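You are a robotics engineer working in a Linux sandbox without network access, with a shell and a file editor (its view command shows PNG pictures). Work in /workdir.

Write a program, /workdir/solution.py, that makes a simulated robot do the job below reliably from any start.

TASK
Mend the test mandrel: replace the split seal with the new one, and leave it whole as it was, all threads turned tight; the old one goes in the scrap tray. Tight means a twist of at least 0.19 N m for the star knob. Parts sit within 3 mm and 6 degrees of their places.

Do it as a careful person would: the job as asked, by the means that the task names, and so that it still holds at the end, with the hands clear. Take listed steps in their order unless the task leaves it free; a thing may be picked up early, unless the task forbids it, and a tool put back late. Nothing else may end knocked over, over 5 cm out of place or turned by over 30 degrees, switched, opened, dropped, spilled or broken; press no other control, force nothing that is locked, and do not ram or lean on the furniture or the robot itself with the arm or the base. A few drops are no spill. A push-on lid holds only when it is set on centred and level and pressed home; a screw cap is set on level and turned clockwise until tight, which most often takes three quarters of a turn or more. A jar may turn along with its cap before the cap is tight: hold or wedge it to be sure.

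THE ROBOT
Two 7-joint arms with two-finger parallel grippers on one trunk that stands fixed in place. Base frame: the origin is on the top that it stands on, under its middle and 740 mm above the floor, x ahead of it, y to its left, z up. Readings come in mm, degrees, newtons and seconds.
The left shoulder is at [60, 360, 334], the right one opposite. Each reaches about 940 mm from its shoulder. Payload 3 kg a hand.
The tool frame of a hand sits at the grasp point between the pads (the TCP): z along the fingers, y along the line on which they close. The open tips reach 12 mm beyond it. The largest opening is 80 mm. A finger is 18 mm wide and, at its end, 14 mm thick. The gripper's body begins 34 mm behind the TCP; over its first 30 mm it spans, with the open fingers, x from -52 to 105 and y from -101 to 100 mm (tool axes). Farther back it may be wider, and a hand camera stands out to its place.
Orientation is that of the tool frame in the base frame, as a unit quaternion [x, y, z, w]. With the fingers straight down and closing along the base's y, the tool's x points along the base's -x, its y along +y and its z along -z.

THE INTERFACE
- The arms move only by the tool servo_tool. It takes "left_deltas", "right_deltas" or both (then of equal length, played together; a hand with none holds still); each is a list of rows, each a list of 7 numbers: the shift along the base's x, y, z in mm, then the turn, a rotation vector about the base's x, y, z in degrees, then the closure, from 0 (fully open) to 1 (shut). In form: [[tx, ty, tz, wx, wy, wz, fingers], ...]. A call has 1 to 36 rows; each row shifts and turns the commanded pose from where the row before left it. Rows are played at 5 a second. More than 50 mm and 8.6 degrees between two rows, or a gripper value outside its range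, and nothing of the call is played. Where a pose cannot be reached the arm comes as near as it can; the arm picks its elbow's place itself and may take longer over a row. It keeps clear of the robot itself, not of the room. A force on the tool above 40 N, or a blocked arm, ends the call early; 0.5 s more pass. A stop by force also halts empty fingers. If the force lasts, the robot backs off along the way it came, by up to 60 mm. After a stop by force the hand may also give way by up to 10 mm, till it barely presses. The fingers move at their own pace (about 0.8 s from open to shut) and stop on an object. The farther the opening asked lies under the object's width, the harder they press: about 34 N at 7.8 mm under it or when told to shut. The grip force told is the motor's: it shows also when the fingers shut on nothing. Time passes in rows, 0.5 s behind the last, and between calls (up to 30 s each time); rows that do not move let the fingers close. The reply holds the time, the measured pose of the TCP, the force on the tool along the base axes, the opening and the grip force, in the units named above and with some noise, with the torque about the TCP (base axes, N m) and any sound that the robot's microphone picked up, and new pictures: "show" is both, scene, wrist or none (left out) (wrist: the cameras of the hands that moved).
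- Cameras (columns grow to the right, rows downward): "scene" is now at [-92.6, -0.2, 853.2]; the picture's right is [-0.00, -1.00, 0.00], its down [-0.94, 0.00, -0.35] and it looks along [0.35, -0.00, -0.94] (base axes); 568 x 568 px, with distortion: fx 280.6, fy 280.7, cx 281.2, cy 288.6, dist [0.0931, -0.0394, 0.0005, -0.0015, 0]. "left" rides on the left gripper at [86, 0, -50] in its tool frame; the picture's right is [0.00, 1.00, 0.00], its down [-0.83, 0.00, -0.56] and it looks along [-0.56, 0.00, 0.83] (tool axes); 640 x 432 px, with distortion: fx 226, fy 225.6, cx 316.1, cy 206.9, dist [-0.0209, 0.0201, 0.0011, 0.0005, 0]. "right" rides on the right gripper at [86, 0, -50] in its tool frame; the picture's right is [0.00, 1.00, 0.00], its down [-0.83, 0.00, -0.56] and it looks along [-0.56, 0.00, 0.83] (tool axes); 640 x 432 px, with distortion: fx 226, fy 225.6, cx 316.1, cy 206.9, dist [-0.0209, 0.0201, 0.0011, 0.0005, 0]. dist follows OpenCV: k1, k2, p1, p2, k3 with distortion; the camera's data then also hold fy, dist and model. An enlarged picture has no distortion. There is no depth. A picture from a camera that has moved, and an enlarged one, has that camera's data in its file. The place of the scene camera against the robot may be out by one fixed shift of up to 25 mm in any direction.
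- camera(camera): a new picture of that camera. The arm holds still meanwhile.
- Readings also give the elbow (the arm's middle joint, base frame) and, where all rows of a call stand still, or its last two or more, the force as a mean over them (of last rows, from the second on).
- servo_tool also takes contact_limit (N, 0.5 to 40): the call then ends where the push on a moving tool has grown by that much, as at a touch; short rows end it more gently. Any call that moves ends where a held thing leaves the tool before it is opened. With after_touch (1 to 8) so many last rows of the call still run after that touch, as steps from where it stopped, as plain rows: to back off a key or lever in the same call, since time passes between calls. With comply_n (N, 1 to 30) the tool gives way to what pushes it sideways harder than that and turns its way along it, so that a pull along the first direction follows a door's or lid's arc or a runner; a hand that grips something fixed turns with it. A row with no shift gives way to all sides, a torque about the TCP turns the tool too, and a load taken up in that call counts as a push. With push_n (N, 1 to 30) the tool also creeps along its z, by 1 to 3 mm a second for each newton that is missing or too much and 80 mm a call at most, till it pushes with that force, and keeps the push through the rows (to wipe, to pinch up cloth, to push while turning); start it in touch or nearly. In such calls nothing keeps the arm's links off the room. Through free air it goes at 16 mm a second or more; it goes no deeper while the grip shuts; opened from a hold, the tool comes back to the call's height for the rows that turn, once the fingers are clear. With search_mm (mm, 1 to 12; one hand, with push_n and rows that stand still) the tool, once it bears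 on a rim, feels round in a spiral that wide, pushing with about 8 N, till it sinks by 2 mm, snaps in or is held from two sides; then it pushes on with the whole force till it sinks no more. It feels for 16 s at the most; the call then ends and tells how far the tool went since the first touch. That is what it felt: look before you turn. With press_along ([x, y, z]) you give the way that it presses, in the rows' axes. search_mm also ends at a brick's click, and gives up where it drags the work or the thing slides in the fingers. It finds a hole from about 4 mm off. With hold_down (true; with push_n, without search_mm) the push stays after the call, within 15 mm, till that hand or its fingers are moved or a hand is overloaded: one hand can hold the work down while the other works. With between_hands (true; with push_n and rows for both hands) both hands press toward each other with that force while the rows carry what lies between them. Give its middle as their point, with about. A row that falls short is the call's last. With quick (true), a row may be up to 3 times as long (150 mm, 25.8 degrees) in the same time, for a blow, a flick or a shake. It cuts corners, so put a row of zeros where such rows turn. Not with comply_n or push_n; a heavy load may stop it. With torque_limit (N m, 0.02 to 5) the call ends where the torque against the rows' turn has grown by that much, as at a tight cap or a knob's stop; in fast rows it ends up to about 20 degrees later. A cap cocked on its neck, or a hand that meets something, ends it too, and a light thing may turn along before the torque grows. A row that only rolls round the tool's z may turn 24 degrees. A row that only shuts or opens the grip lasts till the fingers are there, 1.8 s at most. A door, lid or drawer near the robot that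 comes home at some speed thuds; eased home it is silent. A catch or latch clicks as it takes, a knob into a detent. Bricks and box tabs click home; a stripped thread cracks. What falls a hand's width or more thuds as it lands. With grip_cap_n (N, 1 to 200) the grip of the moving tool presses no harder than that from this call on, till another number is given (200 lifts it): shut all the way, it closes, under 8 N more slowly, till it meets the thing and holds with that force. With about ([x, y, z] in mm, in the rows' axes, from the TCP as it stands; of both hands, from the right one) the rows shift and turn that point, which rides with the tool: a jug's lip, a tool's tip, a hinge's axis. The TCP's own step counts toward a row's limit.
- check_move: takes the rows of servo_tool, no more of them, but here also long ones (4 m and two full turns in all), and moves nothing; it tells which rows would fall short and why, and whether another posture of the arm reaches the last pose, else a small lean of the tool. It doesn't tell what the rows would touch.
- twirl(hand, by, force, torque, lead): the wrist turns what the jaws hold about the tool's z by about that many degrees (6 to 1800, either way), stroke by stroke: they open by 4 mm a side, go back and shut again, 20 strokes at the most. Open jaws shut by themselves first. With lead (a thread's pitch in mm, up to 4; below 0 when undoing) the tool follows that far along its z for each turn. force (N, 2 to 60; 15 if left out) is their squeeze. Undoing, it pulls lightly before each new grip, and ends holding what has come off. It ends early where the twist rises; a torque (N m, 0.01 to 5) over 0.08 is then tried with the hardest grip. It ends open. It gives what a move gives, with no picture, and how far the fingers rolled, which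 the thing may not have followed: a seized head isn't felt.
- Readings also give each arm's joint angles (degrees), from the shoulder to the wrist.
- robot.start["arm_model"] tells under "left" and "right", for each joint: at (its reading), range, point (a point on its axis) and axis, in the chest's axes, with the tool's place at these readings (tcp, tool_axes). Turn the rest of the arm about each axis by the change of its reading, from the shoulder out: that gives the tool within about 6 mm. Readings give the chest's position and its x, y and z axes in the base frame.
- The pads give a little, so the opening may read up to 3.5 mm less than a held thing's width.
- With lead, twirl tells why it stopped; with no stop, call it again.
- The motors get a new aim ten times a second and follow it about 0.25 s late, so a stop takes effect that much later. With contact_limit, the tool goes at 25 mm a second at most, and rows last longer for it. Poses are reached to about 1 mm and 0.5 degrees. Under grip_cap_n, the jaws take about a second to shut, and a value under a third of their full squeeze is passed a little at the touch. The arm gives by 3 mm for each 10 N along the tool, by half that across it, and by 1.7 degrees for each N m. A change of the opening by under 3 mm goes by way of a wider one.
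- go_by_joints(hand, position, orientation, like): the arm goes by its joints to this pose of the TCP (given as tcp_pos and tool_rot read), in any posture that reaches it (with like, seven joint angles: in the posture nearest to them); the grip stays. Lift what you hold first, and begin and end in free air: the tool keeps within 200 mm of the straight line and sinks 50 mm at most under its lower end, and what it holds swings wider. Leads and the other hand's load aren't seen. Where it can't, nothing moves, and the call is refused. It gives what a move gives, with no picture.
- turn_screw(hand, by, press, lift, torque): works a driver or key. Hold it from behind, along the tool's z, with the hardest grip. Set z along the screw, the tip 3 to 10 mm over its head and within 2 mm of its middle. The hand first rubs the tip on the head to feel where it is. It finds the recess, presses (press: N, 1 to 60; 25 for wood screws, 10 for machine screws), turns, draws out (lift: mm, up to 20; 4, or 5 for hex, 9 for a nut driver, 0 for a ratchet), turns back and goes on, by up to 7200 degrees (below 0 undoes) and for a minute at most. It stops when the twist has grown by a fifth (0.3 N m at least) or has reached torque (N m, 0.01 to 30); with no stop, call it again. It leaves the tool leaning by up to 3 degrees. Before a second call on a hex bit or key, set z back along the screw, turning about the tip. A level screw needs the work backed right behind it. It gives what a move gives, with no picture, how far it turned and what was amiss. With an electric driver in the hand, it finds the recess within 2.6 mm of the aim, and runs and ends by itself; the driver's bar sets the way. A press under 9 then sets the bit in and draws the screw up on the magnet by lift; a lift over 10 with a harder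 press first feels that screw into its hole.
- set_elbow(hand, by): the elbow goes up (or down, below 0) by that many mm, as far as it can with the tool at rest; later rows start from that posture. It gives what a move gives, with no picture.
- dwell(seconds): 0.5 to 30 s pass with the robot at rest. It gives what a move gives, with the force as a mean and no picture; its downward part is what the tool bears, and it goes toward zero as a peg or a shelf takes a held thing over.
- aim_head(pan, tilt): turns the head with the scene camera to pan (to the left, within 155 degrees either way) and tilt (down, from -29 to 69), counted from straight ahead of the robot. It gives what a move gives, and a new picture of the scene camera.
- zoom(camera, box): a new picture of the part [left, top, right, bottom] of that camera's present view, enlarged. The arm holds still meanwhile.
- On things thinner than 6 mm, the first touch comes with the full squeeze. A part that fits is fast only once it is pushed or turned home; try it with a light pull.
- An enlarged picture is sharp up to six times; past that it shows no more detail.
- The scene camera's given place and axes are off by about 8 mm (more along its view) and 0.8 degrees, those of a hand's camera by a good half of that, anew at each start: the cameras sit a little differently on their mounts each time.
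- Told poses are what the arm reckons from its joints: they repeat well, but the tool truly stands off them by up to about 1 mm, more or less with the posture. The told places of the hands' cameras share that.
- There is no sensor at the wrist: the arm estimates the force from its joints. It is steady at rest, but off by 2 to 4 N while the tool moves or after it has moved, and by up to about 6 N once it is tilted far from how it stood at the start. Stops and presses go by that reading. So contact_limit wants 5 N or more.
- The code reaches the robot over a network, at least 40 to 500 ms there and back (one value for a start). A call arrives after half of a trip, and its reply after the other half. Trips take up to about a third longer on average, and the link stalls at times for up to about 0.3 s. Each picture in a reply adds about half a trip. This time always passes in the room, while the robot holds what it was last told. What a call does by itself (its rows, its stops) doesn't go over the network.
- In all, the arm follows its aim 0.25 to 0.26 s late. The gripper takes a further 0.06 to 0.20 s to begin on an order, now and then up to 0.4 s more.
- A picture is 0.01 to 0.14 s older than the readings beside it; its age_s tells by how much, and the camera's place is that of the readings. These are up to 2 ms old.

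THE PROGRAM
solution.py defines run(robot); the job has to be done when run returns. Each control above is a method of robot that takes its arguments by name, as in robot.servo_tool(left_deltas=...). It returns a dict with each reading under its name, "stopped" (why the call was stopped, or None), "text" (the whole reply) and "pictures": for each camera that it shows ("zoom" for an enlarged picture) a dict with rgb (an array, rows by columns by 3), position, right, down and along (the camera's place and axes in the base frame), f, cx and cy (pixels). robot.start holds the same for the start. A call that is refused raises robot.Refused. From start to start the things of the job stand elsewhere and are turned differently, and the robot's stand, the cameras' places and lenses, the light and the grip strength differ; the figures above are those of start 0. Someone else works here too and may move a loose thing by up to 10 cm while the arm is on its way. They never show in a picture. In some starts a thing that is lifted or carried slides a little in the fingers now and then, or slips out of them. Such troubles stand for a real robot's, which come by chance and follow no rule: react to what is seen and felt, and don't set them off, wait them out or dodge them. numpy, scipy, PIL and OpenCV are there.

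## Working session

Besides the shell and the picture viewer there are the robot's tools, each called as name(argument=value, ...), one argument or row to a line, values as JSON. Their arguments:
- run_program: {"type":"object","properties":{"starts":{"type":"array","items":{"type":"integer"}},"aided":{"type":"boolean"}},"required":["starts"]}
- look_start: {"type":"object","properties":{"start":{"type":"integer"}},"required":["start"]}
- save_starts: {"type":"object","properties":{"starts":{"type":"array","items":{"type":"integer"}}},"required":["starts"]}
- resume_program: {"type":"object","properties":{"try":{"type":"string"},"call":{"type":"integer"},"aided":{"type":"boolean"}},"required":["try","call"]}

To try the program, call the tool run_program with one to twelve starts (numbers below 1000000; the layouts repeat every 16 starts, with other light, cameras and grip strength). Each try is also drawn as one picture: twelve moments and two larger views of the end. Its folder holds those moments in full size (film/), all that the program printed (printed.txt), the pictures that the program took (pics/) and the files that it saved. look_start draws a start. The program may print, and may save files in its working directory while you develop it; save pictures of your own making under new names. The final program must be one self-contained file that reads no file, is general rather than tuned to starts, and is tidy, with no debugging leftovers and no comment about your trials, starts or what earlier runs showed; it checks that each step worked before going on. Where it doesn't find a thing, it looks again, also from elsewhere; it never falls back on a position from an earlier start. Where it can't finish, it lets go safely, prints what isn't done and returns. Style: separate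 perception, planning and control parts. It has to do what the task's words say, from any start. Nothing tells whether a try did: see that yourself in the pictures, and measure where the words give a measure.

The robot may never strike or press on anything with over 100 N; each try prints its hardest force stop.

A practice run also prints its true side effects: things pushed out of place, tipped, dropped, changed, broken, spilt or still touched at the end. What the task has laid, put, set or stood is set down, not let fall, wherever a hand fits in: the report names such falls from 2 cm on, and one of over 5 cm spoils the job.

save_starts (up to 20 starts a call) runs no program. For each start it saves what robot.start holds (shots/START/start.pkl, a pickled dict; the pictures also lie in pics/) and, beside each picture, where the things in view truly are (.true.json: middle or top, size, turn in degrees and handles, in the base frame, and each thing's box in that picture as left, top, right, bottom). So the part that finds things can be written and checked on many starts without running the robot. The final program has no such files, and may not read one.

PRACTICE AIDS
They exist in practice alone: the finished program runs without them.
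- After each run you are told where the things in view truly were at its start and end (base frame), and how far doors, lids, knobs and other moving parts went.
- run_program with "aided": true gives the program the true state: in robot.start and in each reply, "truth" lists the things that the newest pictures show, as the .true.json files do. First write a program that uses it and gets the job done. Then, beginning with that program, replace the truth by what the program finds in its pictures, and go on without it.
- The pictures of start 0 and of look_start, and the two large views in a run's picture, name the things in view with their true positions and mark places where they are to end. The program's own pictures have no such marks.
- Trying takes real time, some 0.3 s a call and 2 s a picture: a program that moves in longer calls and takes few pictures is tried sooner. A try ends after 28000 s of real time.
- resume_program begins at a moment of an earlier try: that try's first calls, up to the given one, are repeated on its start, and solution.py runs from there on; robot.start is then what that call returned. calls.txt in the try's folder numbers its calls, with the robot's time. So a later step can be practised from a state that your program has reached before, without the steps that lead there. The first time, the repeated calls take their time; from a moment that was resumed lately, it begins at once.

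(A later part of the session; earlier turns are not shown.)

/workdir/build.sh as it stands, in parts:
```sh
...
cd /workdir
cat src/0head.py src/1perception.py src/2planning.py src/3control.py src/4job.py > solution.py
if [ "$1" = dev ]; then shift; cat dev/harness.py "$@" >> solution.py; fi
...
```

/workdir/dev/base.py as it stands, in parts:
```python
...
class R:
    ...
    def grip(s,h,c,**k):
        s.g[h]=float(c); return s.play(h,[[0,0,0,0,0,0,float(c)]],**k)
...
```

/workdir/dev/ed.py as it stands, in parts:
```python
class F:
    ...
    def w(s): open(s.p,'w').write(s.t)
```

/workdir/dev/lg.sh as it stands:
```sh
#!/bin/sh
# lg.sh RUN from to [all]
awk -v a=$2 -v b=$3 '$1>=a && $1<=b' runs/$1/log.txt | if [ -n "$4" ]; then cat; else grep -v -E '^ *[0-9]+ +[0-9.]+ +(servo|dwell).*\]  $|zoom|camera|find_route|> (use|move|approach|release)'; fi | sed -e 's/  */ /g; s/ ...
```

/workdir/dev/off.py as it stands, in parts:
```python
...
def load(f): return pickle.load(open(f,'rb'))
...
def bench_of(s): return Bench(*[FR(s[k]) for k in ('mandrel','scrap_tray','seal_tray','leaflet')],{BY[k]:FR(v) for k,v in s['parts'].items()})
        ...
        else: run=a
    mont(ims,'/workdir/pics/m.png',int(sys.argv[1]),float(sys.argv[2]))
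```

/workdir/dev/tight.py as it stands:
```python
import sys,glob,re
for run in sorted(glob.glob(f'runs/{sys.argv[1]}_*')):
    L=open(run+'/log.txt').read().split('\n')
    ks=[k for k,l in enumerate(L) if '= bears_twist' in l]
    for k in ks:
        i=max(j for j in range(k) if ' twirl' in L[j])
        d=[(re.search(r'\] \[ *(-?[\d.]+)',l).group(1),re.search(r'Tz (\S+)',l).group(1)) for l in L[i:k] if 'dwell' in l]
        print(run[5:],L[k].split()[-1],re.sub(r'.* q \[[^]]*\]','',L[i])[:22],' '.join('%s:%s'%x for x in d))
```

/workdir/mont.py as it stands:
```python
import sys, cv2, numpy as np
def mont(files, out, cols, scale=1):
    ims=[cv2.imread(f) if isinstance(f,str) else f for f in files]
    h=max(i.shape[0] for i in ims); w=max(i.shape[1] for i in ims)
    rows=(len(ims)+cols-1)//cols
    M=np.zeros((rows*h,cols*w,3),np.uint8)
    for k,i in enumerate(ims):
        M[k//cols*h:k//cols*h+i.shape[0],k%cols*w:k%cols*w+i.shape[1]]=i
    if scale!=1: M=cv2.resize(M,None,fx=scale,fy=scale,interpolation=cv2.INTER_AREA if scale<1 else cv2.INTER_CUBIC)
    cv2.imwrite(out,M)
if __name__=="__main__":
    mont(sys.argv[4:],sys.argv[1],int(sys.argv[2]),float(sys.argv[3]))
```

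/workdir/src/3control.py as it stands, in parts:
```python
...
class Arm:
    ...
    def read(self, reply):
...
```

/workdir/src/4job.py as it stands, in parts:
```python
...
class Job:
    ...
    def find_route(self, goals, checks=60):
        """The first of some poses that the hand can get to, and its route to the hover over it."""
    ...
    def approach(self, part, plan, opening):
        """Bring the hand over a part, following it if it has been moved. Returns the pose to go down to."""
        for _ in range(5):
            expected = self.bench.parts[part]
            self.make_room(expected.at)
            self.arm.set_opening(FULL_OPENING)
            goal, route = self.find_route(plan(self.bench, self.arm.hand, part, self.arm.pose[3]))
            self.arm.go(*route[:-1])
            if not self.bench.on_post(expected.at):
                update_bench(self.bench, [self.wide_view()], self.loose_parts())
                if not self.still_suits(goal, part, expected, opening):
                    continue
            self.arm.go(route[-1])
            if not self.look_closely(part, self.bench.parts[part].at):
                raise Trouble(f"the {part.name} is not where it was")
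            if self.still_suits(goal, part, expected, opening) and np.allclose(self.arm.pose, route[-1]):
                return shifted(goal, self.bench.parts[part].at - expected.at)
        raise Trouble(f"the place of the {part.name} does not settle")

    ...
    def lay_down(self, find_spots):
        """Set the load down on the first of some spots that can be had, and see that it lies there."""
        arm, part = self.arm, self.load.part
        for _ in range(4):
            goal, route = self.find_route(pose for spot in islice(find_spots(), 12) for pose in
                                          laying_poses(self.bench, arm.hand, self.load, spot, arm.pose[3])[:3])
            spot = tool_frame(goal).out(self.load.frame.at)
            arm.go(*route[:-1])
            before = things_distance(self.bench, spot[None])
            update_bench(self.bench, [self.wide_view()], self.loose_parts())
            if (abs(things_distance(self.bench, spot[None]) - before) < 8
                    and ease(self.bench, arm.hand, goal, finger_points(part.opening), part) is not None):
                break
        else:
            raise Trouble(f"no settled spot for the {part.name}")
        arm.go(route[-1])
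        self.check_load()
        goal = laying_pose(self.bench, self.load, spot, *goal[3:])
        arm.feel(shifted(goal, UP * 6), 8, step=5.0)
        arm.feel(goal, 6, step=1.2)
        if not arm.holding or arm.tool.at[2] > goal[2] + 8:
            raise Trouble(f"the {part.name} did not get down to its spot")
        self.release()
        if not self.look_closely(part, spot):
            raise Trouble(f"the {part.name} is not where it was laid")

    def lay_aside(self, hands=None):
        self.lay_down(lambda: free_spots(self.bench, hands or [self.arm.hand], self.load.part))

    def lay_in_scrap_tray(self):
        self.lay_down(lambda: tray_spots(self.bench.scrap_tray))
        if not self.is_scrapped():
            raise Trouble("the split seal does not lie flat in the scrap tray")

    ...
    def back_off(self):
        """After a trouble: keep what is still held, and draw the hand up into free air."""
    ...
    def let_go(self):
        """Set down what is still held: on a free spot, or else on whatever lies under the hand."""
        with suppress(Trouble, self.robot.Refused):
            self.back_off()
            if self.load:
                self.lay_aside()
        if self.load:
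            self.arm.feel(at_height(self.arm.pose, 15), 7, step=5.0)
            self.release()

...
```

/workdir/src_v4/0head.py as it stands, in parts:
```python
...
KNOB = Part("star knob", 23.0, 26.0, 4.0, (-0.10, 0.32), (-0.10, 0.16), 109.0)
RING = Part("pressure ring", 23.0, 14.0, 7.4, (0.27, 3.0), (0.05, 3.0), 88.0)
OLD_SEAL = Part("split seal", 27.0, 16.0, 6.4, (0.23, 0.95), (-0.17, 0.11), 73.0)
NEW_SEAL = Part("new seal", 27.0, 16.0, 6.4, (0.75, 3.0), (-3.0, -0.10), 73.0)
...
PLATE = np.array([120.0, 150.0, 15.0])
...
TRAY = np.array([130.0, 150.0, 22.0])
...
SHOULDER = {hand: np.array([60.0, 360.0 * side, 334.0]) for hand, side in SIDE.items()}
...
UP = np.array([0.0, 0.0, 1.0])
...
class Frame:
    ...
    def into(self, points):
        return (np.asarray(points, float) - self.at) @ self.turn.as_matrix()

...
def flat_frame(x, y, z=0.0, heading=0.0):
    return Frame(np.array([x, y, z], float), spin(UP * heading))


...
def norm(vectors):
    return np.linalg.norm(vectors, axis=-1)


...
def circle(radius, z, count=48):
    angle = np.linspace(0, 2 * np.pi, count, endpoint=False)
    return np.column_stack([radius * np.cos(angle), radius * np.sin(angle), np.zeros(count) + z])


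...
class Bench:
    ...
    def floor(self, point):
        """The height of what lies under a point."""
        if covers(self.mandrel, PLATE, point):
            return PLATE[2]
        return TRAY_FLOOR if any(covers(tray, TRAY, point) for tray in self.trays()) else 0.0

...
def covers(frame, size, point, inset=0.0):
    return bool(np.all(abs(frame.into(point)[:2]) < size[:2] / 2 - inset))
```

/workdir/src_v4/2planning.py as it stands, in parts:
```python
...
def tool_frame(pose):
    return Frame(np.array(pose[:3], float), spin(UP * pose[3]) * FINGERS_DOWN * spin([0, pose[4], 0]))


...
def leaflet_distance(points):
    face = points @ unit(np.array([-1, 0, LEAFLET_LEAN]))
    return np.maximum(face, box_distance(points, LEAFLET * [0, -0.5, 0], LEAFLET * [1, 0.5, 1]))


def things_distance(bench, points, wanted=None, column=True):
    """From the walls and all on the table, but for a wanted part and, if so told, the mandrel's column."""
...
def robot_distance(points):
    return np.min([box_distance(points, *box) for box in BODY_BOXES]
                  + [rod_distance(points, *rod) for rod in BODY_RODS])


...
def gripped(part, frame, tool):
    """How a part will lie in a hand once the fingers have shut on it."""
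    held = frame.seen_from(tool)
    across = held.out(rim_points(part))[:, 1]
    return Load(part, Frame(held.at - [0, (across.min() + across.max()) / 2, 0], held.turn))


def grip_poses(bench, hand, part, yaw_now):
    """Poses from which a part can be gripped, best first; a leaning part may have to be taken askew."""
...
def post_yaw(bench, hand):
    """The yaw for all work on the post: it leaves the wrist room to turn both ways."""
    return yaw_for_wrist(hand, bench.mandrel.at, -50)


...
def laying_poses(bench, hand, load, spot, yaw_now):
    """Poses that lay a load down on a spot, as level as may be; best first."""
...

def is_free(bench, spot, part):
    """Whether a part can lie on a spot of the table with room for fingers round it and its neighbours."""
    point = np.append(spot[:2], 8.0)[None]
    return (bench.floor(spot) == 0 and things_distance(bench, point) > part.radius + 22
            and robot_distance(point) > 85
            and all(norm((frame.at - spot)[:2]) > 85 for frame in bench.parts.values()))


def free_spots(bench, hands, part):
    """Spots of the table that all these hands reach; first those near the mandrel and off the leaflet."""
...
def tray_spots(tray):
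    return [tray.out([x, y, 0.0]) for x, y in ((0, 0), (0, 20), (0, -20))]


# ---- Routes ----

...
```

View /workdir/runs/030_start32/film.png

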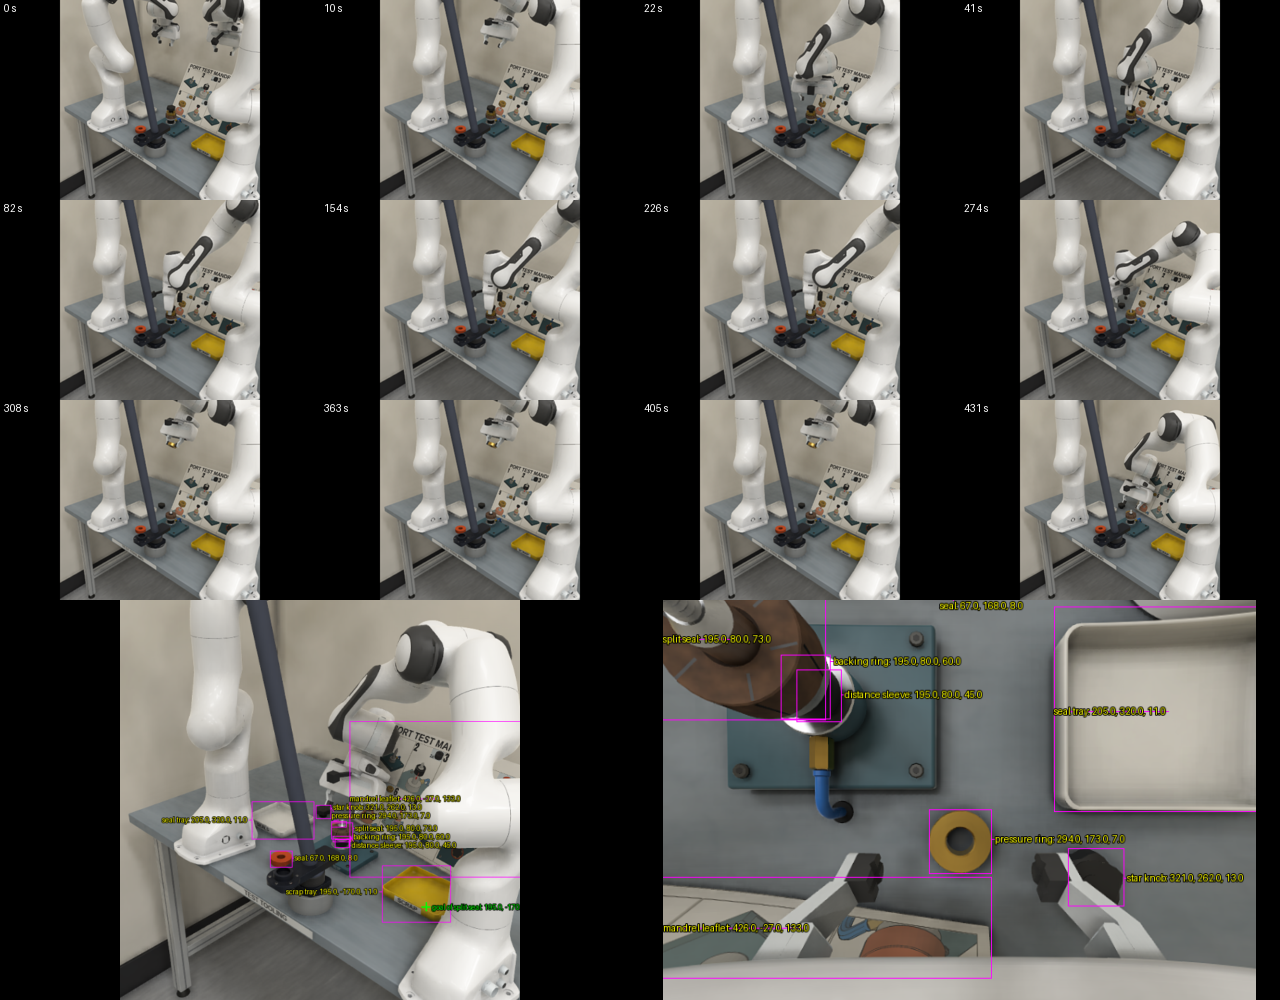

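```bash
cd /workdir && cat dev/cov.py | head -60; ls dev; ls shots | tr '\n' ' '; cat shots/0/pics/*scene*.true.json | head -c 1800
```

```text
exec(open('dev/off.py').read())
from multiprocessing import Pool
cnt=int(sys.argv[1]); modes=sys.argv[2].split(',')
def one(a):
    k,mode=a
    rng=np.random.default_rng(k)
    part={'lean':KNOB,'knob':KNOB,'seal':NEW_SEAL,'ring':RING}[mode]
    m=b.mandrel.at
    b.parts={p:b.mandrel*flat_frame(0,0,p.seat) for p in (NEW_SEAL,RING) if p.seat<part.seat}
    for p in (KNOB,RING):
        if p.seat>part.seat: b.parts[p]=flat_frame(*next(free_spots(b,['right'],p))[:2],p.height/2)
    while True:
        p=m+np.array([rng.uniform(-150,170),rng.uniform(-170,170),0]); 
        turn=spin(UP*rng.uniform(0,360))*spin([47 if mode=='lean' else 0,0,0])
        p[2]=b.floor(p)-turn.apply(rim_points(part))[:,2].min()
        f=Frame(p,turn)
        pts=f.out(rim_points(part))+UP*0.01
        if things_distance(b,pts)>-TOL*(b.floor(p)!=15) and robot_distance(pts)>0: break
    b.parts[part]=f; best=0
    for h in ('right','left'):
        g=grip_poses(b,h,part,0)
        if g: best=max(best,2 if gripped(part,f,tool_frame(g[0])).askew else 3)
        if best==3: break
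    if best==0: best=int(any(stroke_poses(b,h,part,0) for h in ('right','left')))
    return p,best
TOL=3
ims=[]
for run,n in zip(sys.argv[3::2],sys.argv[4::2]):
  b=P(run,int(n)).bench
  for mode in modes:
    t=time.time()
    with Pool(2) as p: R=p.map(one,[(k,mode) for k in range(cnt)])
    print(run,mode,np.bincount([r[1] for r in R]),round(time.time()-t))
    im=np.full((440,500,3),255,np.uint8); q=lambda p:(int(250-p[1]+b.mandrel.at[1]),int(p[0]+20))
    for fr,size in ((b.mandrel,PLATE),(b.scrap_tray,TRAY),(b.seal_tray,TRAY)):
        if fr: cv2.polylines(im,[np.array([q(fr.out(size*[x,y,0])) for x,y in ((-.5,-.5),(.5,-.5),(.5,.5),(-.5,.5))])],True,(0,0,0))
    cv2.line(im,q(b.leaflet.out([0,-210,0])),q(b.leaflet.out([0,210,0])),(0,0,0),2); cv2.circle(im,q([0,0]),55,(0,0,0))
    for p,k in R: cv2.circle(im,q(p),4,[(0,0,255),(255,0,0),(0,200,255),(0,160,0)][k],-1)
    cv2.putText(im,mode,(4,16),0,.6,(0,0,0)); ims.append(im)
mont(ims,'pics/m.png',len(modes),1)
C.pkl
M.pkl
M2.pkl
ar.sh
base.py
cal0.py
col.py
cov.py
drop.py
e1.py
e2.py
e3.py
e4.py
e5.py
e6.py
ed.py
harness.py
k1.py
lg.sh
meas.py
mkresume.py
off.py
r1.py
r2.py
r3.py
reach.py
res.py
show.py
t1.py
t2.py
t3.py
t4.py
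t5.py
t6.py
t7.py
t8.py
tight.py
x1.py
x2.py
xp.py
0 1 10 11 12 13 14 15 16 17 18 19 2 20 21 22 23 24 25 26 27 28 29 3 30 31 38 4 5 54 6 7 8 9 {"time_s": 0.0, "things": [{"name": "seal", "centre": [67.0, 168.0, 8.0], "size": [54.0, 54.0, 16.0], "yaw": 25.0, "tilt": 0, "foot_top_z": [0.0, 16.0], "box": [221, 327, 239, 345]}, {"name": "pressure ring", "centre": [195.0, 80.0, 88.0], "size": [46.0, 46.0, 14.0], "yaw": -90.0, "tilt": 0, "foot_top_z": [81.0, 95.0], "box": [249, 285, 265, 296]}, {"name": "star knob", "centre": [195.0, 80.0, 109.0], "size": [46.0, 46.0, 26.0], "yaw": -90.0, "tilt": 0, "foot_top_z": [96.0, 122.0], "box": [248, 277, 264, 292]}, {"name": "split seal", "centre": [195.0, 80.0, 73.0], "size": [54.0, 54.0, 16.0], "yaw": -90.0, "tilt": 0, "foot_top_z": [65.0, 81.0], "box": [248, 284, 267, 299]}, {"name": "scrap", "top": [195.0, -170.0, 4.0], "size": [144.0, 124.0], "yaw": -90.0}, {"name": "mandrel leaflet", "centre": [396.0, -28.0, 133.0], "size": [420.0, 193.0, 265.0], "yaw": -92.0, "tilt": 0, "foot_top_z": [0.0, 265.0], "box": [216, 172, 375, 269]}]}
```

```bash
cd /workdir && cat > dev/layouts.py <<'E'
exec(open('/workdir/dev/off.py').read())
import re,os
def states(run):
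    f=open(f'/workdir/runs/{run}/states.pkl','rb'); out=[]
    try:
        while True: out.append(pickle.load(f))
    except EOFError: return out
def first_benches():
    B={}
    for d in sorted(glob.glob('/workdir/runs/0[2-9]*_start*')):
        run=os.path.basename(d)
        if not os.path.exists(d+'/states.pkl'): continue
        for n,s in states(run):
            if s['scrap_tray'] and 'new seal' in s['parts'] and n<40 and len(s['parts'])==4 and s['parts']['star knob'][0][2]>100:
                B.setdefault(int(run.split('start')[1])%16,[]).append((run,s)); break
    return B
E
cat > dev/spots.py <<'E'
exec(open('/workdir/dev/layouts.py').read())
B=first_benches()
print({k:len(v) for k,v in sorted(B.items())})
ims=[]
for k in range(16):
    if k not in B: continue
    run,s=B[k][-1]; b=bench_of(s)
    im=np.full((560,900,3),255,np.uint8); q=lambda p:(int(450-p[1]),int(540-p[0]))
    for fr,size in ((b.mandrel,PLATE),(b.scrap_tray,TRAY),(b.seal_tray,TRAY)):
        if fr: cv2.polylines(im,[np.array([q(fr.out(size*[x,y,0])) for x,y in ((-.5,-.5),(.5,-.5),(.5,.5),(-.5,.5))])],True,(0,0,0),2)
    cv2.polylines(im,[np.array([q(b.leaflet.out([x,y,0])) for x,y in ((0,-210),(193,-210),(193,210),(0,210))])],True,(0,0,0),2)
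    for c,r in (((0,0),55),((60,360),75),((60,-360),75)): cv2.circle(im,q(c),r,(0,0,0),2)
    cv2.circle(im,q(b.parts[NEW_SEAL].at),27,(0,0,255),-1)
    out=[]
    for part in (KNOB,RING):
        f=b.parts.pop(part); grip=np.append(f.at+UP*part.grip_height,[post_yaw(b,'right'),0]); L=gripped(part,f,tool_frame(grip))
        sp=list(free_spots(b,['right'],part)); ok=[bool(laying_poses(b,'right',L,p,grip[3])) for p in sp]
        both=[p for p in free_spots(b,['right','left'],part) if laying_poses(b,'right',L,p,grip[3])]
        out.append((len(sp),sum(ok),ok.index(True) if any(ok) else None,len(both)))
        if part is KNOB:
            for p,o in zip(sp,ok): cv2.circle(im,q(p),6,(0,160,0) if o else (0,0,255),-1)
        if any(ok):
            p=sp[ok.index(True)]; b.parts[part]=flat_frame(*p[:2],part.height/2); cv2.circle(im,q(p),23,(0,0,0) if part is KNOB else (0,180,230),4)
    print(k,run,out)
    cv2.putText(im,str(k),(8,50),0,1.6,(0,0,0),3); ims.append(im)
mont(ims,'/workdir/pics/m.png',4,0.42)
E
time python3 dev/spots.py
```

```text
{0: 2, 1: 5, 2: 4, 3: 3, 4: 4, 5: 5, 6: 3, 7: 4, 8: 7, 9: 4, 10: 5, 11: 7, 12: 3, 13: 5, 14: 4, 15: 4}
0 030_start32 [(6, 3, 0, 1), (0, 0, None, 0)]
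1 030_start33 [(13, 10, 1, 5), (7, 5, 1, 4)]
2 030_start34 [(33, 33, 0, 28), (28, 28, 0, 26)]
3 030_start35 [(28, 28, 0, 28), (20, 20, 0, 20)]
4 030_start36 [(27, 26, 0, 21), (23, 21, 0, 16)]
5 030_start37 [(25, 25, 0, 25), (16, 16, 0, 16)]
6 029_start102 [(30, 29, 0, 30), (28, 27, 0, 27)]
7 030_start39 [(17, 16, 0, 16), (11, 10, 1, 10)]
8 030_start40 [(16, 16, 0, 13), (12, 12, 0, 9)]
9 030_start41 [(27, 26, 0, 24), (21, 21, 0, 19)]
10 030_start42 [(9, 7, 0, 1), (3, 1, 0, 1)]
11 030_start43 [(41, 40, 0, 25), (32, 31, 0, 19)]
12 029_start108 [(21, 19, 0, 15), (20, 18, 0, 15)]
13 029_start109 [(38, 38, 0, 32), (35, 35, 0, 32)]
14 029_start110 [(21, 21, 0, 17), (17, 17, 0, 17)]
15 030_start47 [(25, 22, 0, 18), (18, 15, 0, 11)]
real	2m12.662s
user	2m12.301s
sys	0m0.241s
```

View /workdir/pics/m.png

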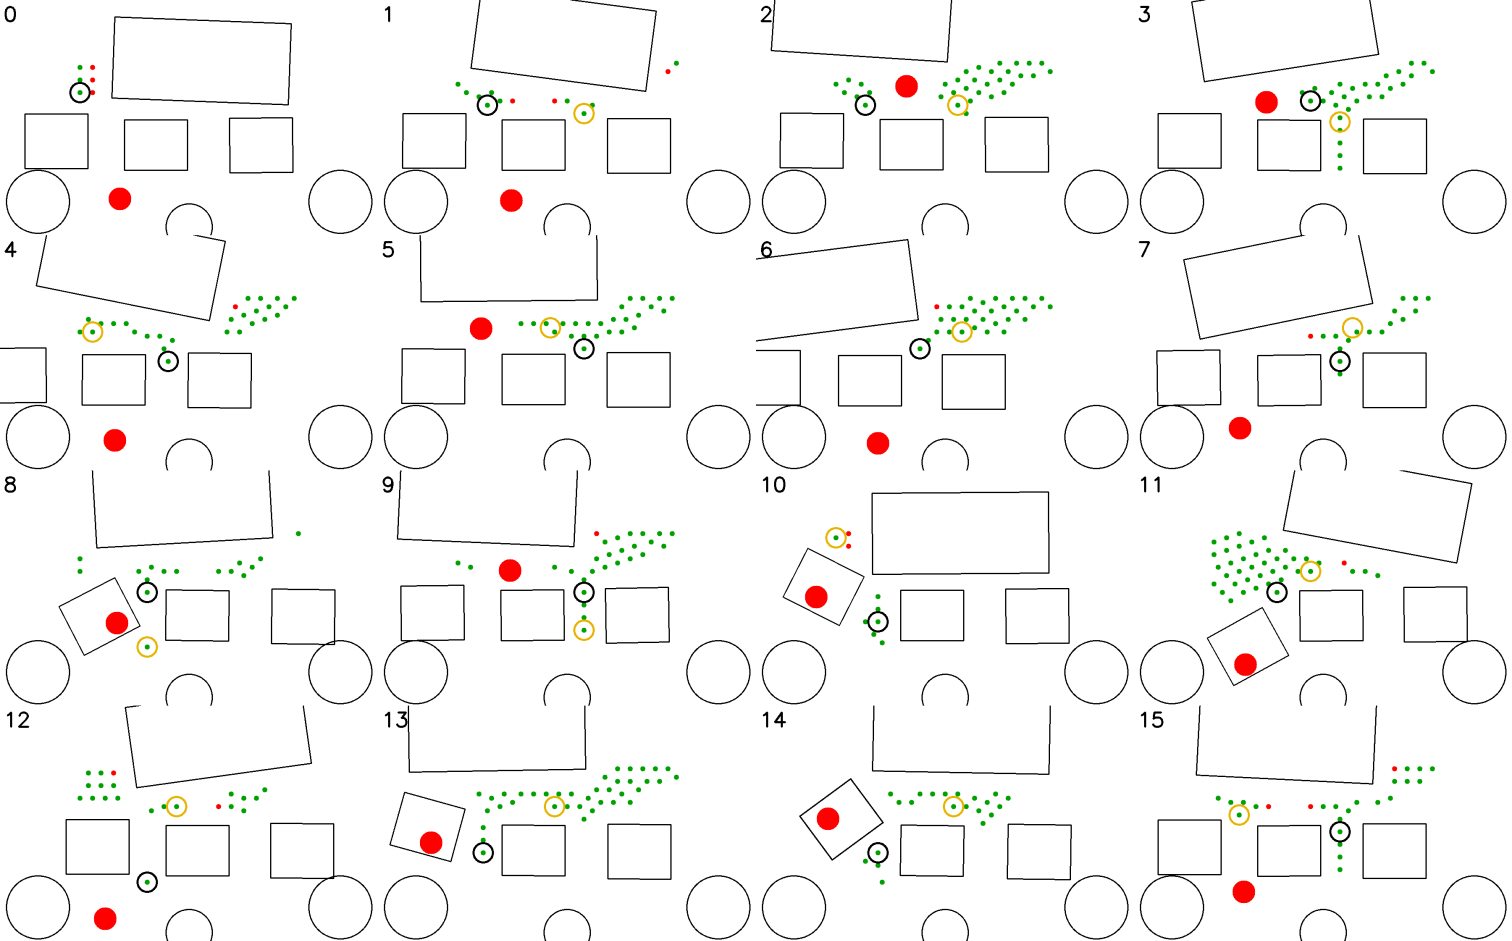

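```bash
cd /workdir && cat dev/ed.py && python3 - <<'E'
exec(open('dev/ed.py').read())
s=open('src/2planning.py').read()
a=s.index('def is_free(bench'); b=s.index('# ---- Routes ----')
new='''def spot_cost(bench, hands, part, spot):
    """How ill a spot suits for laying a part aside; infinite where there is no room or reach."""
    point = np.append(spot[:2], 8.0)[None]
    gap = min(things_distance(bench, point) - part.radius, robot_distance(point) - 68,
              *(norm((frame.at - spot)[:2]) - 63 for frame in bench.parts.values()))
    reaches = {hand: norm((spot - shoulder)[:2]) for hand, shoulder in SHOULDER.items()}
    if (gap < 13 or covers(bench.scrap_tray, TRAY, spot) or min(reaches.values()) < 200
            or not all(325 < reaches[hand] < 730 for hand in hands)):
        return np.inf
    cramped = max(0, 110 - leaflet_distance(bench.leaflet.into(spot))) if bench.leaflet else 0
    folded = sum(max(0, 400 - reaches[hand]) for hand in hands)
    return (norm(spot - bench.mandrel.at) + folded + 1.5 * cramped + 20 * max(0, 22 - gap)
            + 200 * (bench.floor(spot) > 0))


def free_spots(bench, hands, part):
    """Spots where a part can wait and that all these hands reach, best first."""
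    spots = [np.array([x, y, 0.0]) for x in range(120, 450, 10) for y in range(-340, 341, 10)]
    costs = [spot_cost(bench, hands, part, spot) for spot in spots]
    offered = []
    for index in np.argsort(costs)[:np.isfinite(costs).sum()]:
        if all(norm(spots[index] - other) > 25 for other in offered):
            offered.append(spots[index])
    return offered


def scrap_spots(bench):
    """Spots in the scrap tray where nothing lies."""
    spots = bench.scrap_tray.out([[0.0, y, 0.0] for y in (0, 20, -20, 34, -34)])
    return [spot for spot in spots
            if all(norm((frame.at - spot)[:2]) > 56 for frame in bench.parts.values())]


'''
open('src/2planning.py','w').write(s[:a]+new+s[b:])
F(4).r('''            goal, route = self.find_route(pose for spot in islice(find_spots(), 12) for pose in
                                          laying_poses(self.bench, arm.hand, self.load, spot, arm.pose[3])[:3])
''','''            goal, route = self.find_route(
                pose for spot in find_spots()[:16]
                for pose in laying_poses(self.bench, arm.hand, self.load, spot, arm.pose[3])[:3])
''').r('self.lay_down(lambda: tray_spots(self.bench.scrap_tray))','self.lay_down(lambda: scrap_spots(self.bench))').r('''        """Set down what is still held: on a free spot, or else on whatever lies under the hand."""
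        with suppress(Trouble, self.robot.Refused):
            self.back_off()
            if self.load:
                self.lay_aside()
''','''        """Set down what is still held: on a free spot, in the tray, or else right under the hand."""
        for put in (self.lay_aside, lambda: self.lay_down(lambda: scrap_spots(self.bench))):
            with suppress(Trouble, self.robot.Refused):
                self.back_off()
                if self.load:
                    put()
''').w()
E
sed -i 's/sp=list(free_spots(b,\[.right.\],part))/t=time.time(); sp=free_spots(b,["right"],part)[:16]; t=round(time.time()-t,1)/; s/free_spots(b,\[.right.,.left.\],part)/free_spots(b,["right","left"],part)[:16]/; s/None,len(both)))/None,len(both),t))/' dev/spots.py; sed -i "s/next(free_spots(b,\['right'\],p))/free_spots(b,['right'],p)[0]/" dev/cov.py; time python3 dev/spots.py
```

```text
class F:
    def __init__(s,n): s.p='/workdir/src/'+{0:'0head',1:'1perception',2:'2planning',3:'3control',4:'4job'}[n]+'.py' if isinstance(n,int) else n; s.t=open(s.p).read()
    def r(s,a,b):
        assert a in s.t, ('missing',a); s.t=s.t.replace(a,b); return s
    def cut(s,a,b,new):
        i=s.t.index(a); j=len(s.t) if b is None else s.t.index(b,i+1); s.t=s.t[:i]+new+s.t[j:]; return s
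    def w(s): open(s.p,'w').write(s.t)
{0: 2, 1: 5, 2: 4, 3: 3, 4: 4, 5: 5, 6: 3, 7: 4, 8: 7, 9: 4, 10: 5, 11: 7, 12: 3, 13: 5, 14: 4, 15: 4}
0 030_start32 [(16, 14, 0, 10, 1.8), (16, 13, 0, 5, 2.3)]
1 030_start33 [(16, 14, 0, 12, 1.8), (16, 14, 1, 9, 1.9)]
2 030_start34 [(16, 16, 0, 16, 1.9), (16, 16, 0, 16, 2.0)]
3 030_start35 [(16, 16, 0, 16, 1.7), (16, 16, 0, 16, 1.4)]
4 030_start36 [(16, 15, 0, 14, 2.2), (16, 15, 0, 13, 2.1)]
5 030_start37 [(16, 16, 0, 16, 2.1), (16, 16, 0, 16, 2.0)]
6 029_start102 [(16, 16, 0, 16, 2.2), (16, 16, 0, 16, 2.1)]
7 030_start39 [(16, 15, 0, 15, 2.2), (16, 15, 0, 15, 2.0)]
8 030_start40 [(16, 15, 0, 14, 2.0), (16, 14, 0, 13, 1.9)]
9 030_start41 [(16, 15, 0, 15, 2.2), (16, 14, 0, 14, 2.1)]
10 030_start42 [(16, 14, 0, 6, 1.8), (15, 10, 0, 6, 2.2)]
11 030_start43 [(16, 15, 0, 15, 2.1), (16, 15, 0, 15, 2.3)]
12 029_start108 [(16, 15, 0, 14, 2.2), (16, 15, 0, 14, 2.2)]
13 029_start109 [(16, 16, 0, 16, 2.1), (16, 16, 0, 16, 2.1)]
14 029_start110 [(16, 16, 0, 16, 2.1), (16, 16, 0, 16, 2.0)]
15 030_start47 [(16, 14, 0, 12, 1.9), (16, 13, 0, 12, 2.0)]
real	3m44.015s
user	3m42.565s
sys	0m0.242s
```

View /workdir/pics/m.png

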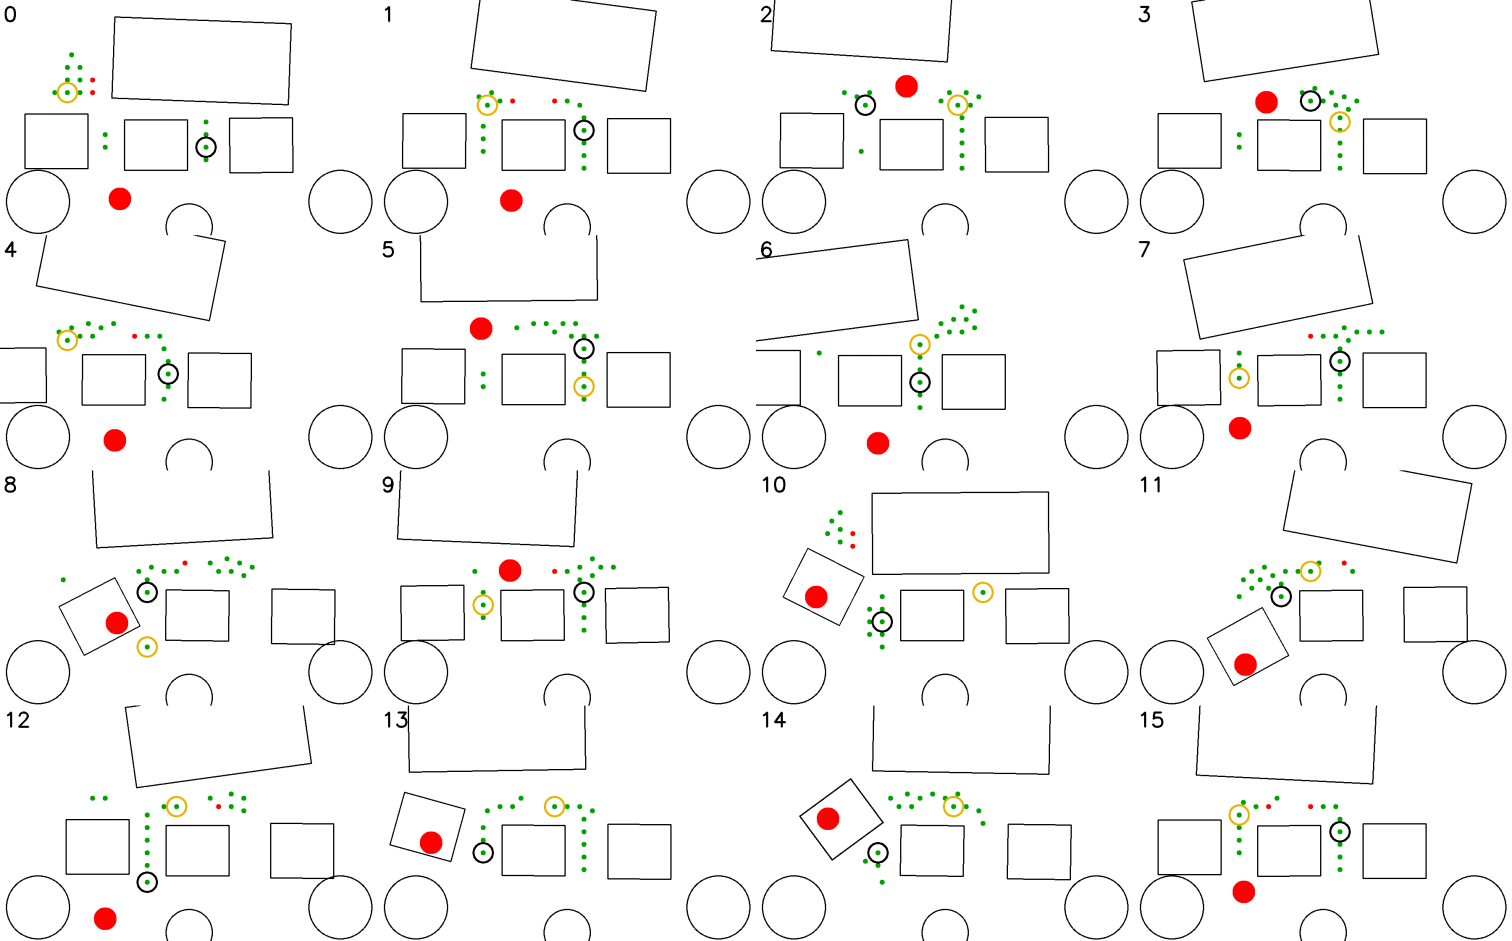

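```bash
cd /workdir && cat > dev/spots2.py <<'E'
exec(open('/workdir/dev/layouts.py').read())
from multiprocessing import Pool
B=first_benches()
def one(a):
    k,seed=a; rng=np.random.default_rng(seed*16+k)
    run,s=B[k][seed%len(B[k])]; b=bench_of(s); out=[]
    for t in (b.scrap_tray,b.seal_tray,b.leaflet):
        if t: t.at[:2]+=rng.normal(0,1.5,2)
    base=[len(grip_poses(b,h,NEW_SEAL,0)) for h in ('right','left')]
    for part in (KNOB,RING):
        f=b.parts.pop(part); grip=np.append(f.at+UP*part.grip_height,[post_yaw(b,'right'),0]); L=gripped(part,f,tool_frame(grip))
        p=next((p for p in free_spots(b,['right'],part)[:16] if laying_poses(b,'right',L,p,grip[3])),None)
        if p is None: return k,'NO SPOT',part.name
        b.parts[part]=flat_frame(*p[:2],part.height/2); out.append(p[:2])
    del b.parts[OLD_SEAL]
    res=[]
    for part in (NEW_SEAL,RING,KNOB):
        res.append([len(grip_poses(b,h,part,0)) for h in (('right','left') if part is NEW_SEAL else ('right',))])
        b.parts[part]=b.mandrel*flat_frame(0,0,part.seat)
    return k,out,base,res
with Pool(2) as p:
    for r in p.imap(one,[(k,s) for k in range(16) for s in range(2)]): print(*r)
E
time python3 dev/spots2.py | sed 's/array//g'; python3 dev/tight.py 030; for r in 33 35 37 42 39; do echo == $r; cat runs/030_start$r/printed.txt; done
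```

```text
0 [([190., -40.]), ([180., 200.])] [92, 10] [[94, 12], [31], [57]]
0 [([190., -40.]), ([190., 200.])] [97, 11] [[97, 13], [29], [54]]
1 [([230., -40.]), ([290., 190.])] [92, 13] [[100, 19], [56], [63]]
1 [([230., -40.]), ([290., 190.])] [92, 14] [[100, 19], [49], [61]]
2 [([300., 170.]), ([290., -30.])] [21, 19] [[22, 20], [95], [99]]
2 [([300., 170.]), ([290., -30.])] [21, 20] [[22, 21], [93], [100]]
3 [([290., -30.]), ([200., -40.])] [8, 8] [[11, 11], [42], [111]]
3 [([300.,  30.]), ([250., -40.])] [9, 9] [[11, 11], [52], [37]]
4 [([190.,  60.]), ([280., 300.])] [46, 10] [[45, 12], [75], [57]]
4 [([190.,  60.]), ([290., 290.])] [44, 10] [[44, 12], [81], [57]]
5 [([300.,  30.]), ([250., -40.])] [42, 37] [[42, 38], [58], [37]]
5 [([190., 200.]), ([300.,  30.])] [40, 32] [[37, 31], [22], [54]]
6 [([190.,  60.]), ([280.,  60.])] [99, 12] [[105, 15], [35], [57]]
6 [([200.,  60.]), ([290.,  70.])] [99, 12] [[104, 15], [24], [56]]
7 [([240., -40.]), ([150., -40.])] [38, 6] [[40, 8], [43], [70]]
7 [([240., -40.]), ([150., -40.])] [39, 4] [[44, 8], [45], [67]]
8 [([240., 100.]), ([120., 100.])] [0, 0] [[0, 0], [84], [59]]
8 [([240., 100.]), ([120., 100.])] [0, 0] [[0, 0], [86], [61]]
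9 [([250., -40.]), ([160., -40.])] [7, 7] [[7, 7], [39], [73]]
9 [([250., -40.]), ([160., -40.])] [7, 7] [[7, 7], [39], [69]]
10 [([180., 160.]), ([250., -90.])] [34, 3] [[34, 3], [4], [67]]
10 [([180., 150.]), ([250., -90.])] [28, 3] [[28, 3], [5], [58]]
11 [([250., 100.]), ([310.,  30.])] [0, 0] [[0, 0], [17], [74]]
11 [([250., 100.]), ([310.,  30.])] [0, 0] [[0, 0], [17], [74]]
12 [([120., 100.]), ([210., 100.])] [23, 3] [[20, 2], [33], [104]]
12 [([120., 100.]), ([210., 100.])] [24, 3] [[21, 2], [31], [104]]
13 [([200., 200.]), ([300.,  30.])] [15, 0] [[15, 0], [26], [48]]
13 [([200., 200.]), ([290., -30.])] [16, 0] [[16, 0], [89], [51]]
14 [([190., 160.]), ([310.,  80.])] [10, 0] [[10, 0], [16], [56]]
14 [([190., 160.]), ([300., 120.])] [39, 3] [[39, 3], [47], [59]]
15 [([240., -40.]), ([290., 190.])] [45, 2] [[50, 3], [47], [70]]
15 [([240., -40.]), ([290., 190.])] [46, 2] [[50, 3], [46], [68]]
030_start33 True  the twist at the wris 151.3:0.33 151.3:0.49
030_start34 True  the twist at the wris 162.8:-0.14 162.8:0.4
030_start35 True  the twist at the wris 113.:0.03 112.:-0.07 111.:-0.04 110.1:0.0 109.8:0.36
030_start36 True  the twist at the wris 105.4:0.11 105.2:0.45
030_start37 True  the twist at the wris 99.4:-0.11 98.6:-0.02 97.7:-0.02 97.:0.08 96.9:0.45
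030_start39 True  the twist at the wris 87.9:-0.01 86.9:0.09 86.:0.1 85.1:0.14 84.5:0.3
030_start41 True  the twist at the wris 42.9:0.07 42.1:0.15 41.3:0.12 40.9:0.55
030_start42 True  the twist at the wris 99.7:-0.14 99.:0.13
030_start43 True  the twist at the wris 91.8:-0.18 91.:-0.06 90.2:-0.02 89.2:-0.1 88.4:-0.09 88.2:0.35
030_start47 True  the twist at the wris 98.2:-0.13 97.7:-0.11 96.9:0.28
== 33
Trouble: the right arm was stopped: DROP star knob.
Trouble: the right arm was stopped: DROP new seal.
Trouble: the right arm was stopped: DROP star knob.
Trouble: the left arm was stopped: DROP star knob.
Trouble: no hand gets the star knob to its place.
The mandrel is mended.
calls 596 t 1283.7 real 1032
== 35
Trouble: the right arm was stopped: DROP star knob.
Trouble: the right arm was stopped: DROP star knob.
Trouble: the pressure ring did not come along.
Trouble: the left arm was stopped: DROP split seal.
Trouble: the right arm was stopped: DROP star knob.
Trouble: the star knob has left the fingers.
Trouble: the star knob is not where it was.
The mandrel is mended.
calls 580 t 1281.0 real 1026
== 37
Trouble: the left arm was stopped: DROP split seal.
Trouble: the fingers met something on their way down.
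Trouble: the right arm was stopped: DROP star knob.
Trouble: the right arm was stopped: DROP star knob.
Trouble: the right arm was stopped: DROP star knob.
The mandrel is mended.
calls 397 t 957.5 real 772
== 42
Trouble: the right arm was stopped: DROP star knob.
Trouble: the left arm was stopped: DROP split seal.
Trouble: the left arm was stopped: DROP split seal.
Trouble: the left arm was stopped: DROP split seal.
The mandrel is mended.
calls 419 t 1074.6 real 814
== 39
Trouble: the right arm was stopped: DROP star knob.
Trouble: the right arm was stopped: DROP star knob.
Trouble: the right arm was stopped: DROP star knob.
Trouble: the left arm was stopped: DROP split seal.
The mandrel is mended.
calls 371 t 1002.5 real 813
real	3m6.349s
user	5m58.906s
sys	0m0.200s
```

```bash
cd /workdir && grep -n -i -E "above 40|blocked|force on the tool (was|went|rose)|over 40" runs/030_start*/log.txt runs/029_start*/log.txt | cut -c1-420; echo; cat dev/ar.sh; W=230 dev/ar.sh 030_start35 "has left the fingers" 22 14
```

```text
#!/bin/sh
# ar.sh RUN PATTERN before after [all]
n=$(grep -E "$2" runs/$1/log.txt | head -${K:-1} | tail -1 | awk '{print $1}')
dev/lg.sh $1 $((n-$3)) $((n+$4)) $5 | grep -v -E "find_(tray|leaflet|part|route)|camera|> use|! (move|pick|approach)"
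 418 828.8 = fit_lying (star knob) (<[299.9 23.4 13.1] tilt 0.0 head -12>, 0.99) TRUE [301.0, 23.0, 13.0] tilt 0
 418 828.8 > pick (star knob, [194.5 80.5 109. ])
 423 840.0 = fit_lying (star knob) (<[299.9 23.2 13.1] tilt 0.0 head -12>, 0.90) TRUE [301.0, 23.0, 13.0] tilt 0
 423 840.0 = approach (star knob, function, 53.00) [299.9 23.2 17.1 143. 0. ] TRUE [301.0, 23.0, 13.0] tilt 0
 428 848.5 > screw_on ()
 428 848.5 > lower_onto_post (118.50)
 431 850.7 = sight_axis () [194. 80.4 0. ] 
 432 850.7 = fit_held (star knob) (<[1. 0.3 5.7] tilt 179.7 head -25>, 0.97) world <[194. 79.8 152.6] tilt 0.4 head -32> TRUE [195.0, 79.0, 153.0] tilt 0
 437 880.7 twirl r 0 {'by': 360, 'force': 25, 'lead': 1.5, 'torque': 0.30400000000000005} [193.5 81.2 121.6] [152.7 0.1 -0.1] F [-1.7 -0.8 0.3] Tz 0.01 w 0.0 0.0 q [64 8 9 145 -3 27 -77] the grip shut on nothing ['heard: thud', 'f
 437 880.7 ! screw_on the star knob has left the fingers
 437 880.7 > back_off ()
 440 884.6 > withdraw ()
 443 891.8 go_by r 0 {'like': [55.0, 0.0, 0.0, 90.0, 0.0, 90.0, 0.0]} [378.4 94.5 525.5] [55.2 0.1 -0.1] F [-0.8 -0.9 -1.4] Tz 0.04 w 79.8 0.0 q [51 0 4 90 0 90 0] 
 444 894.7 > survey (())
 448 897.6 > pick (star knob, [194.5 80.5 109. ])
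```

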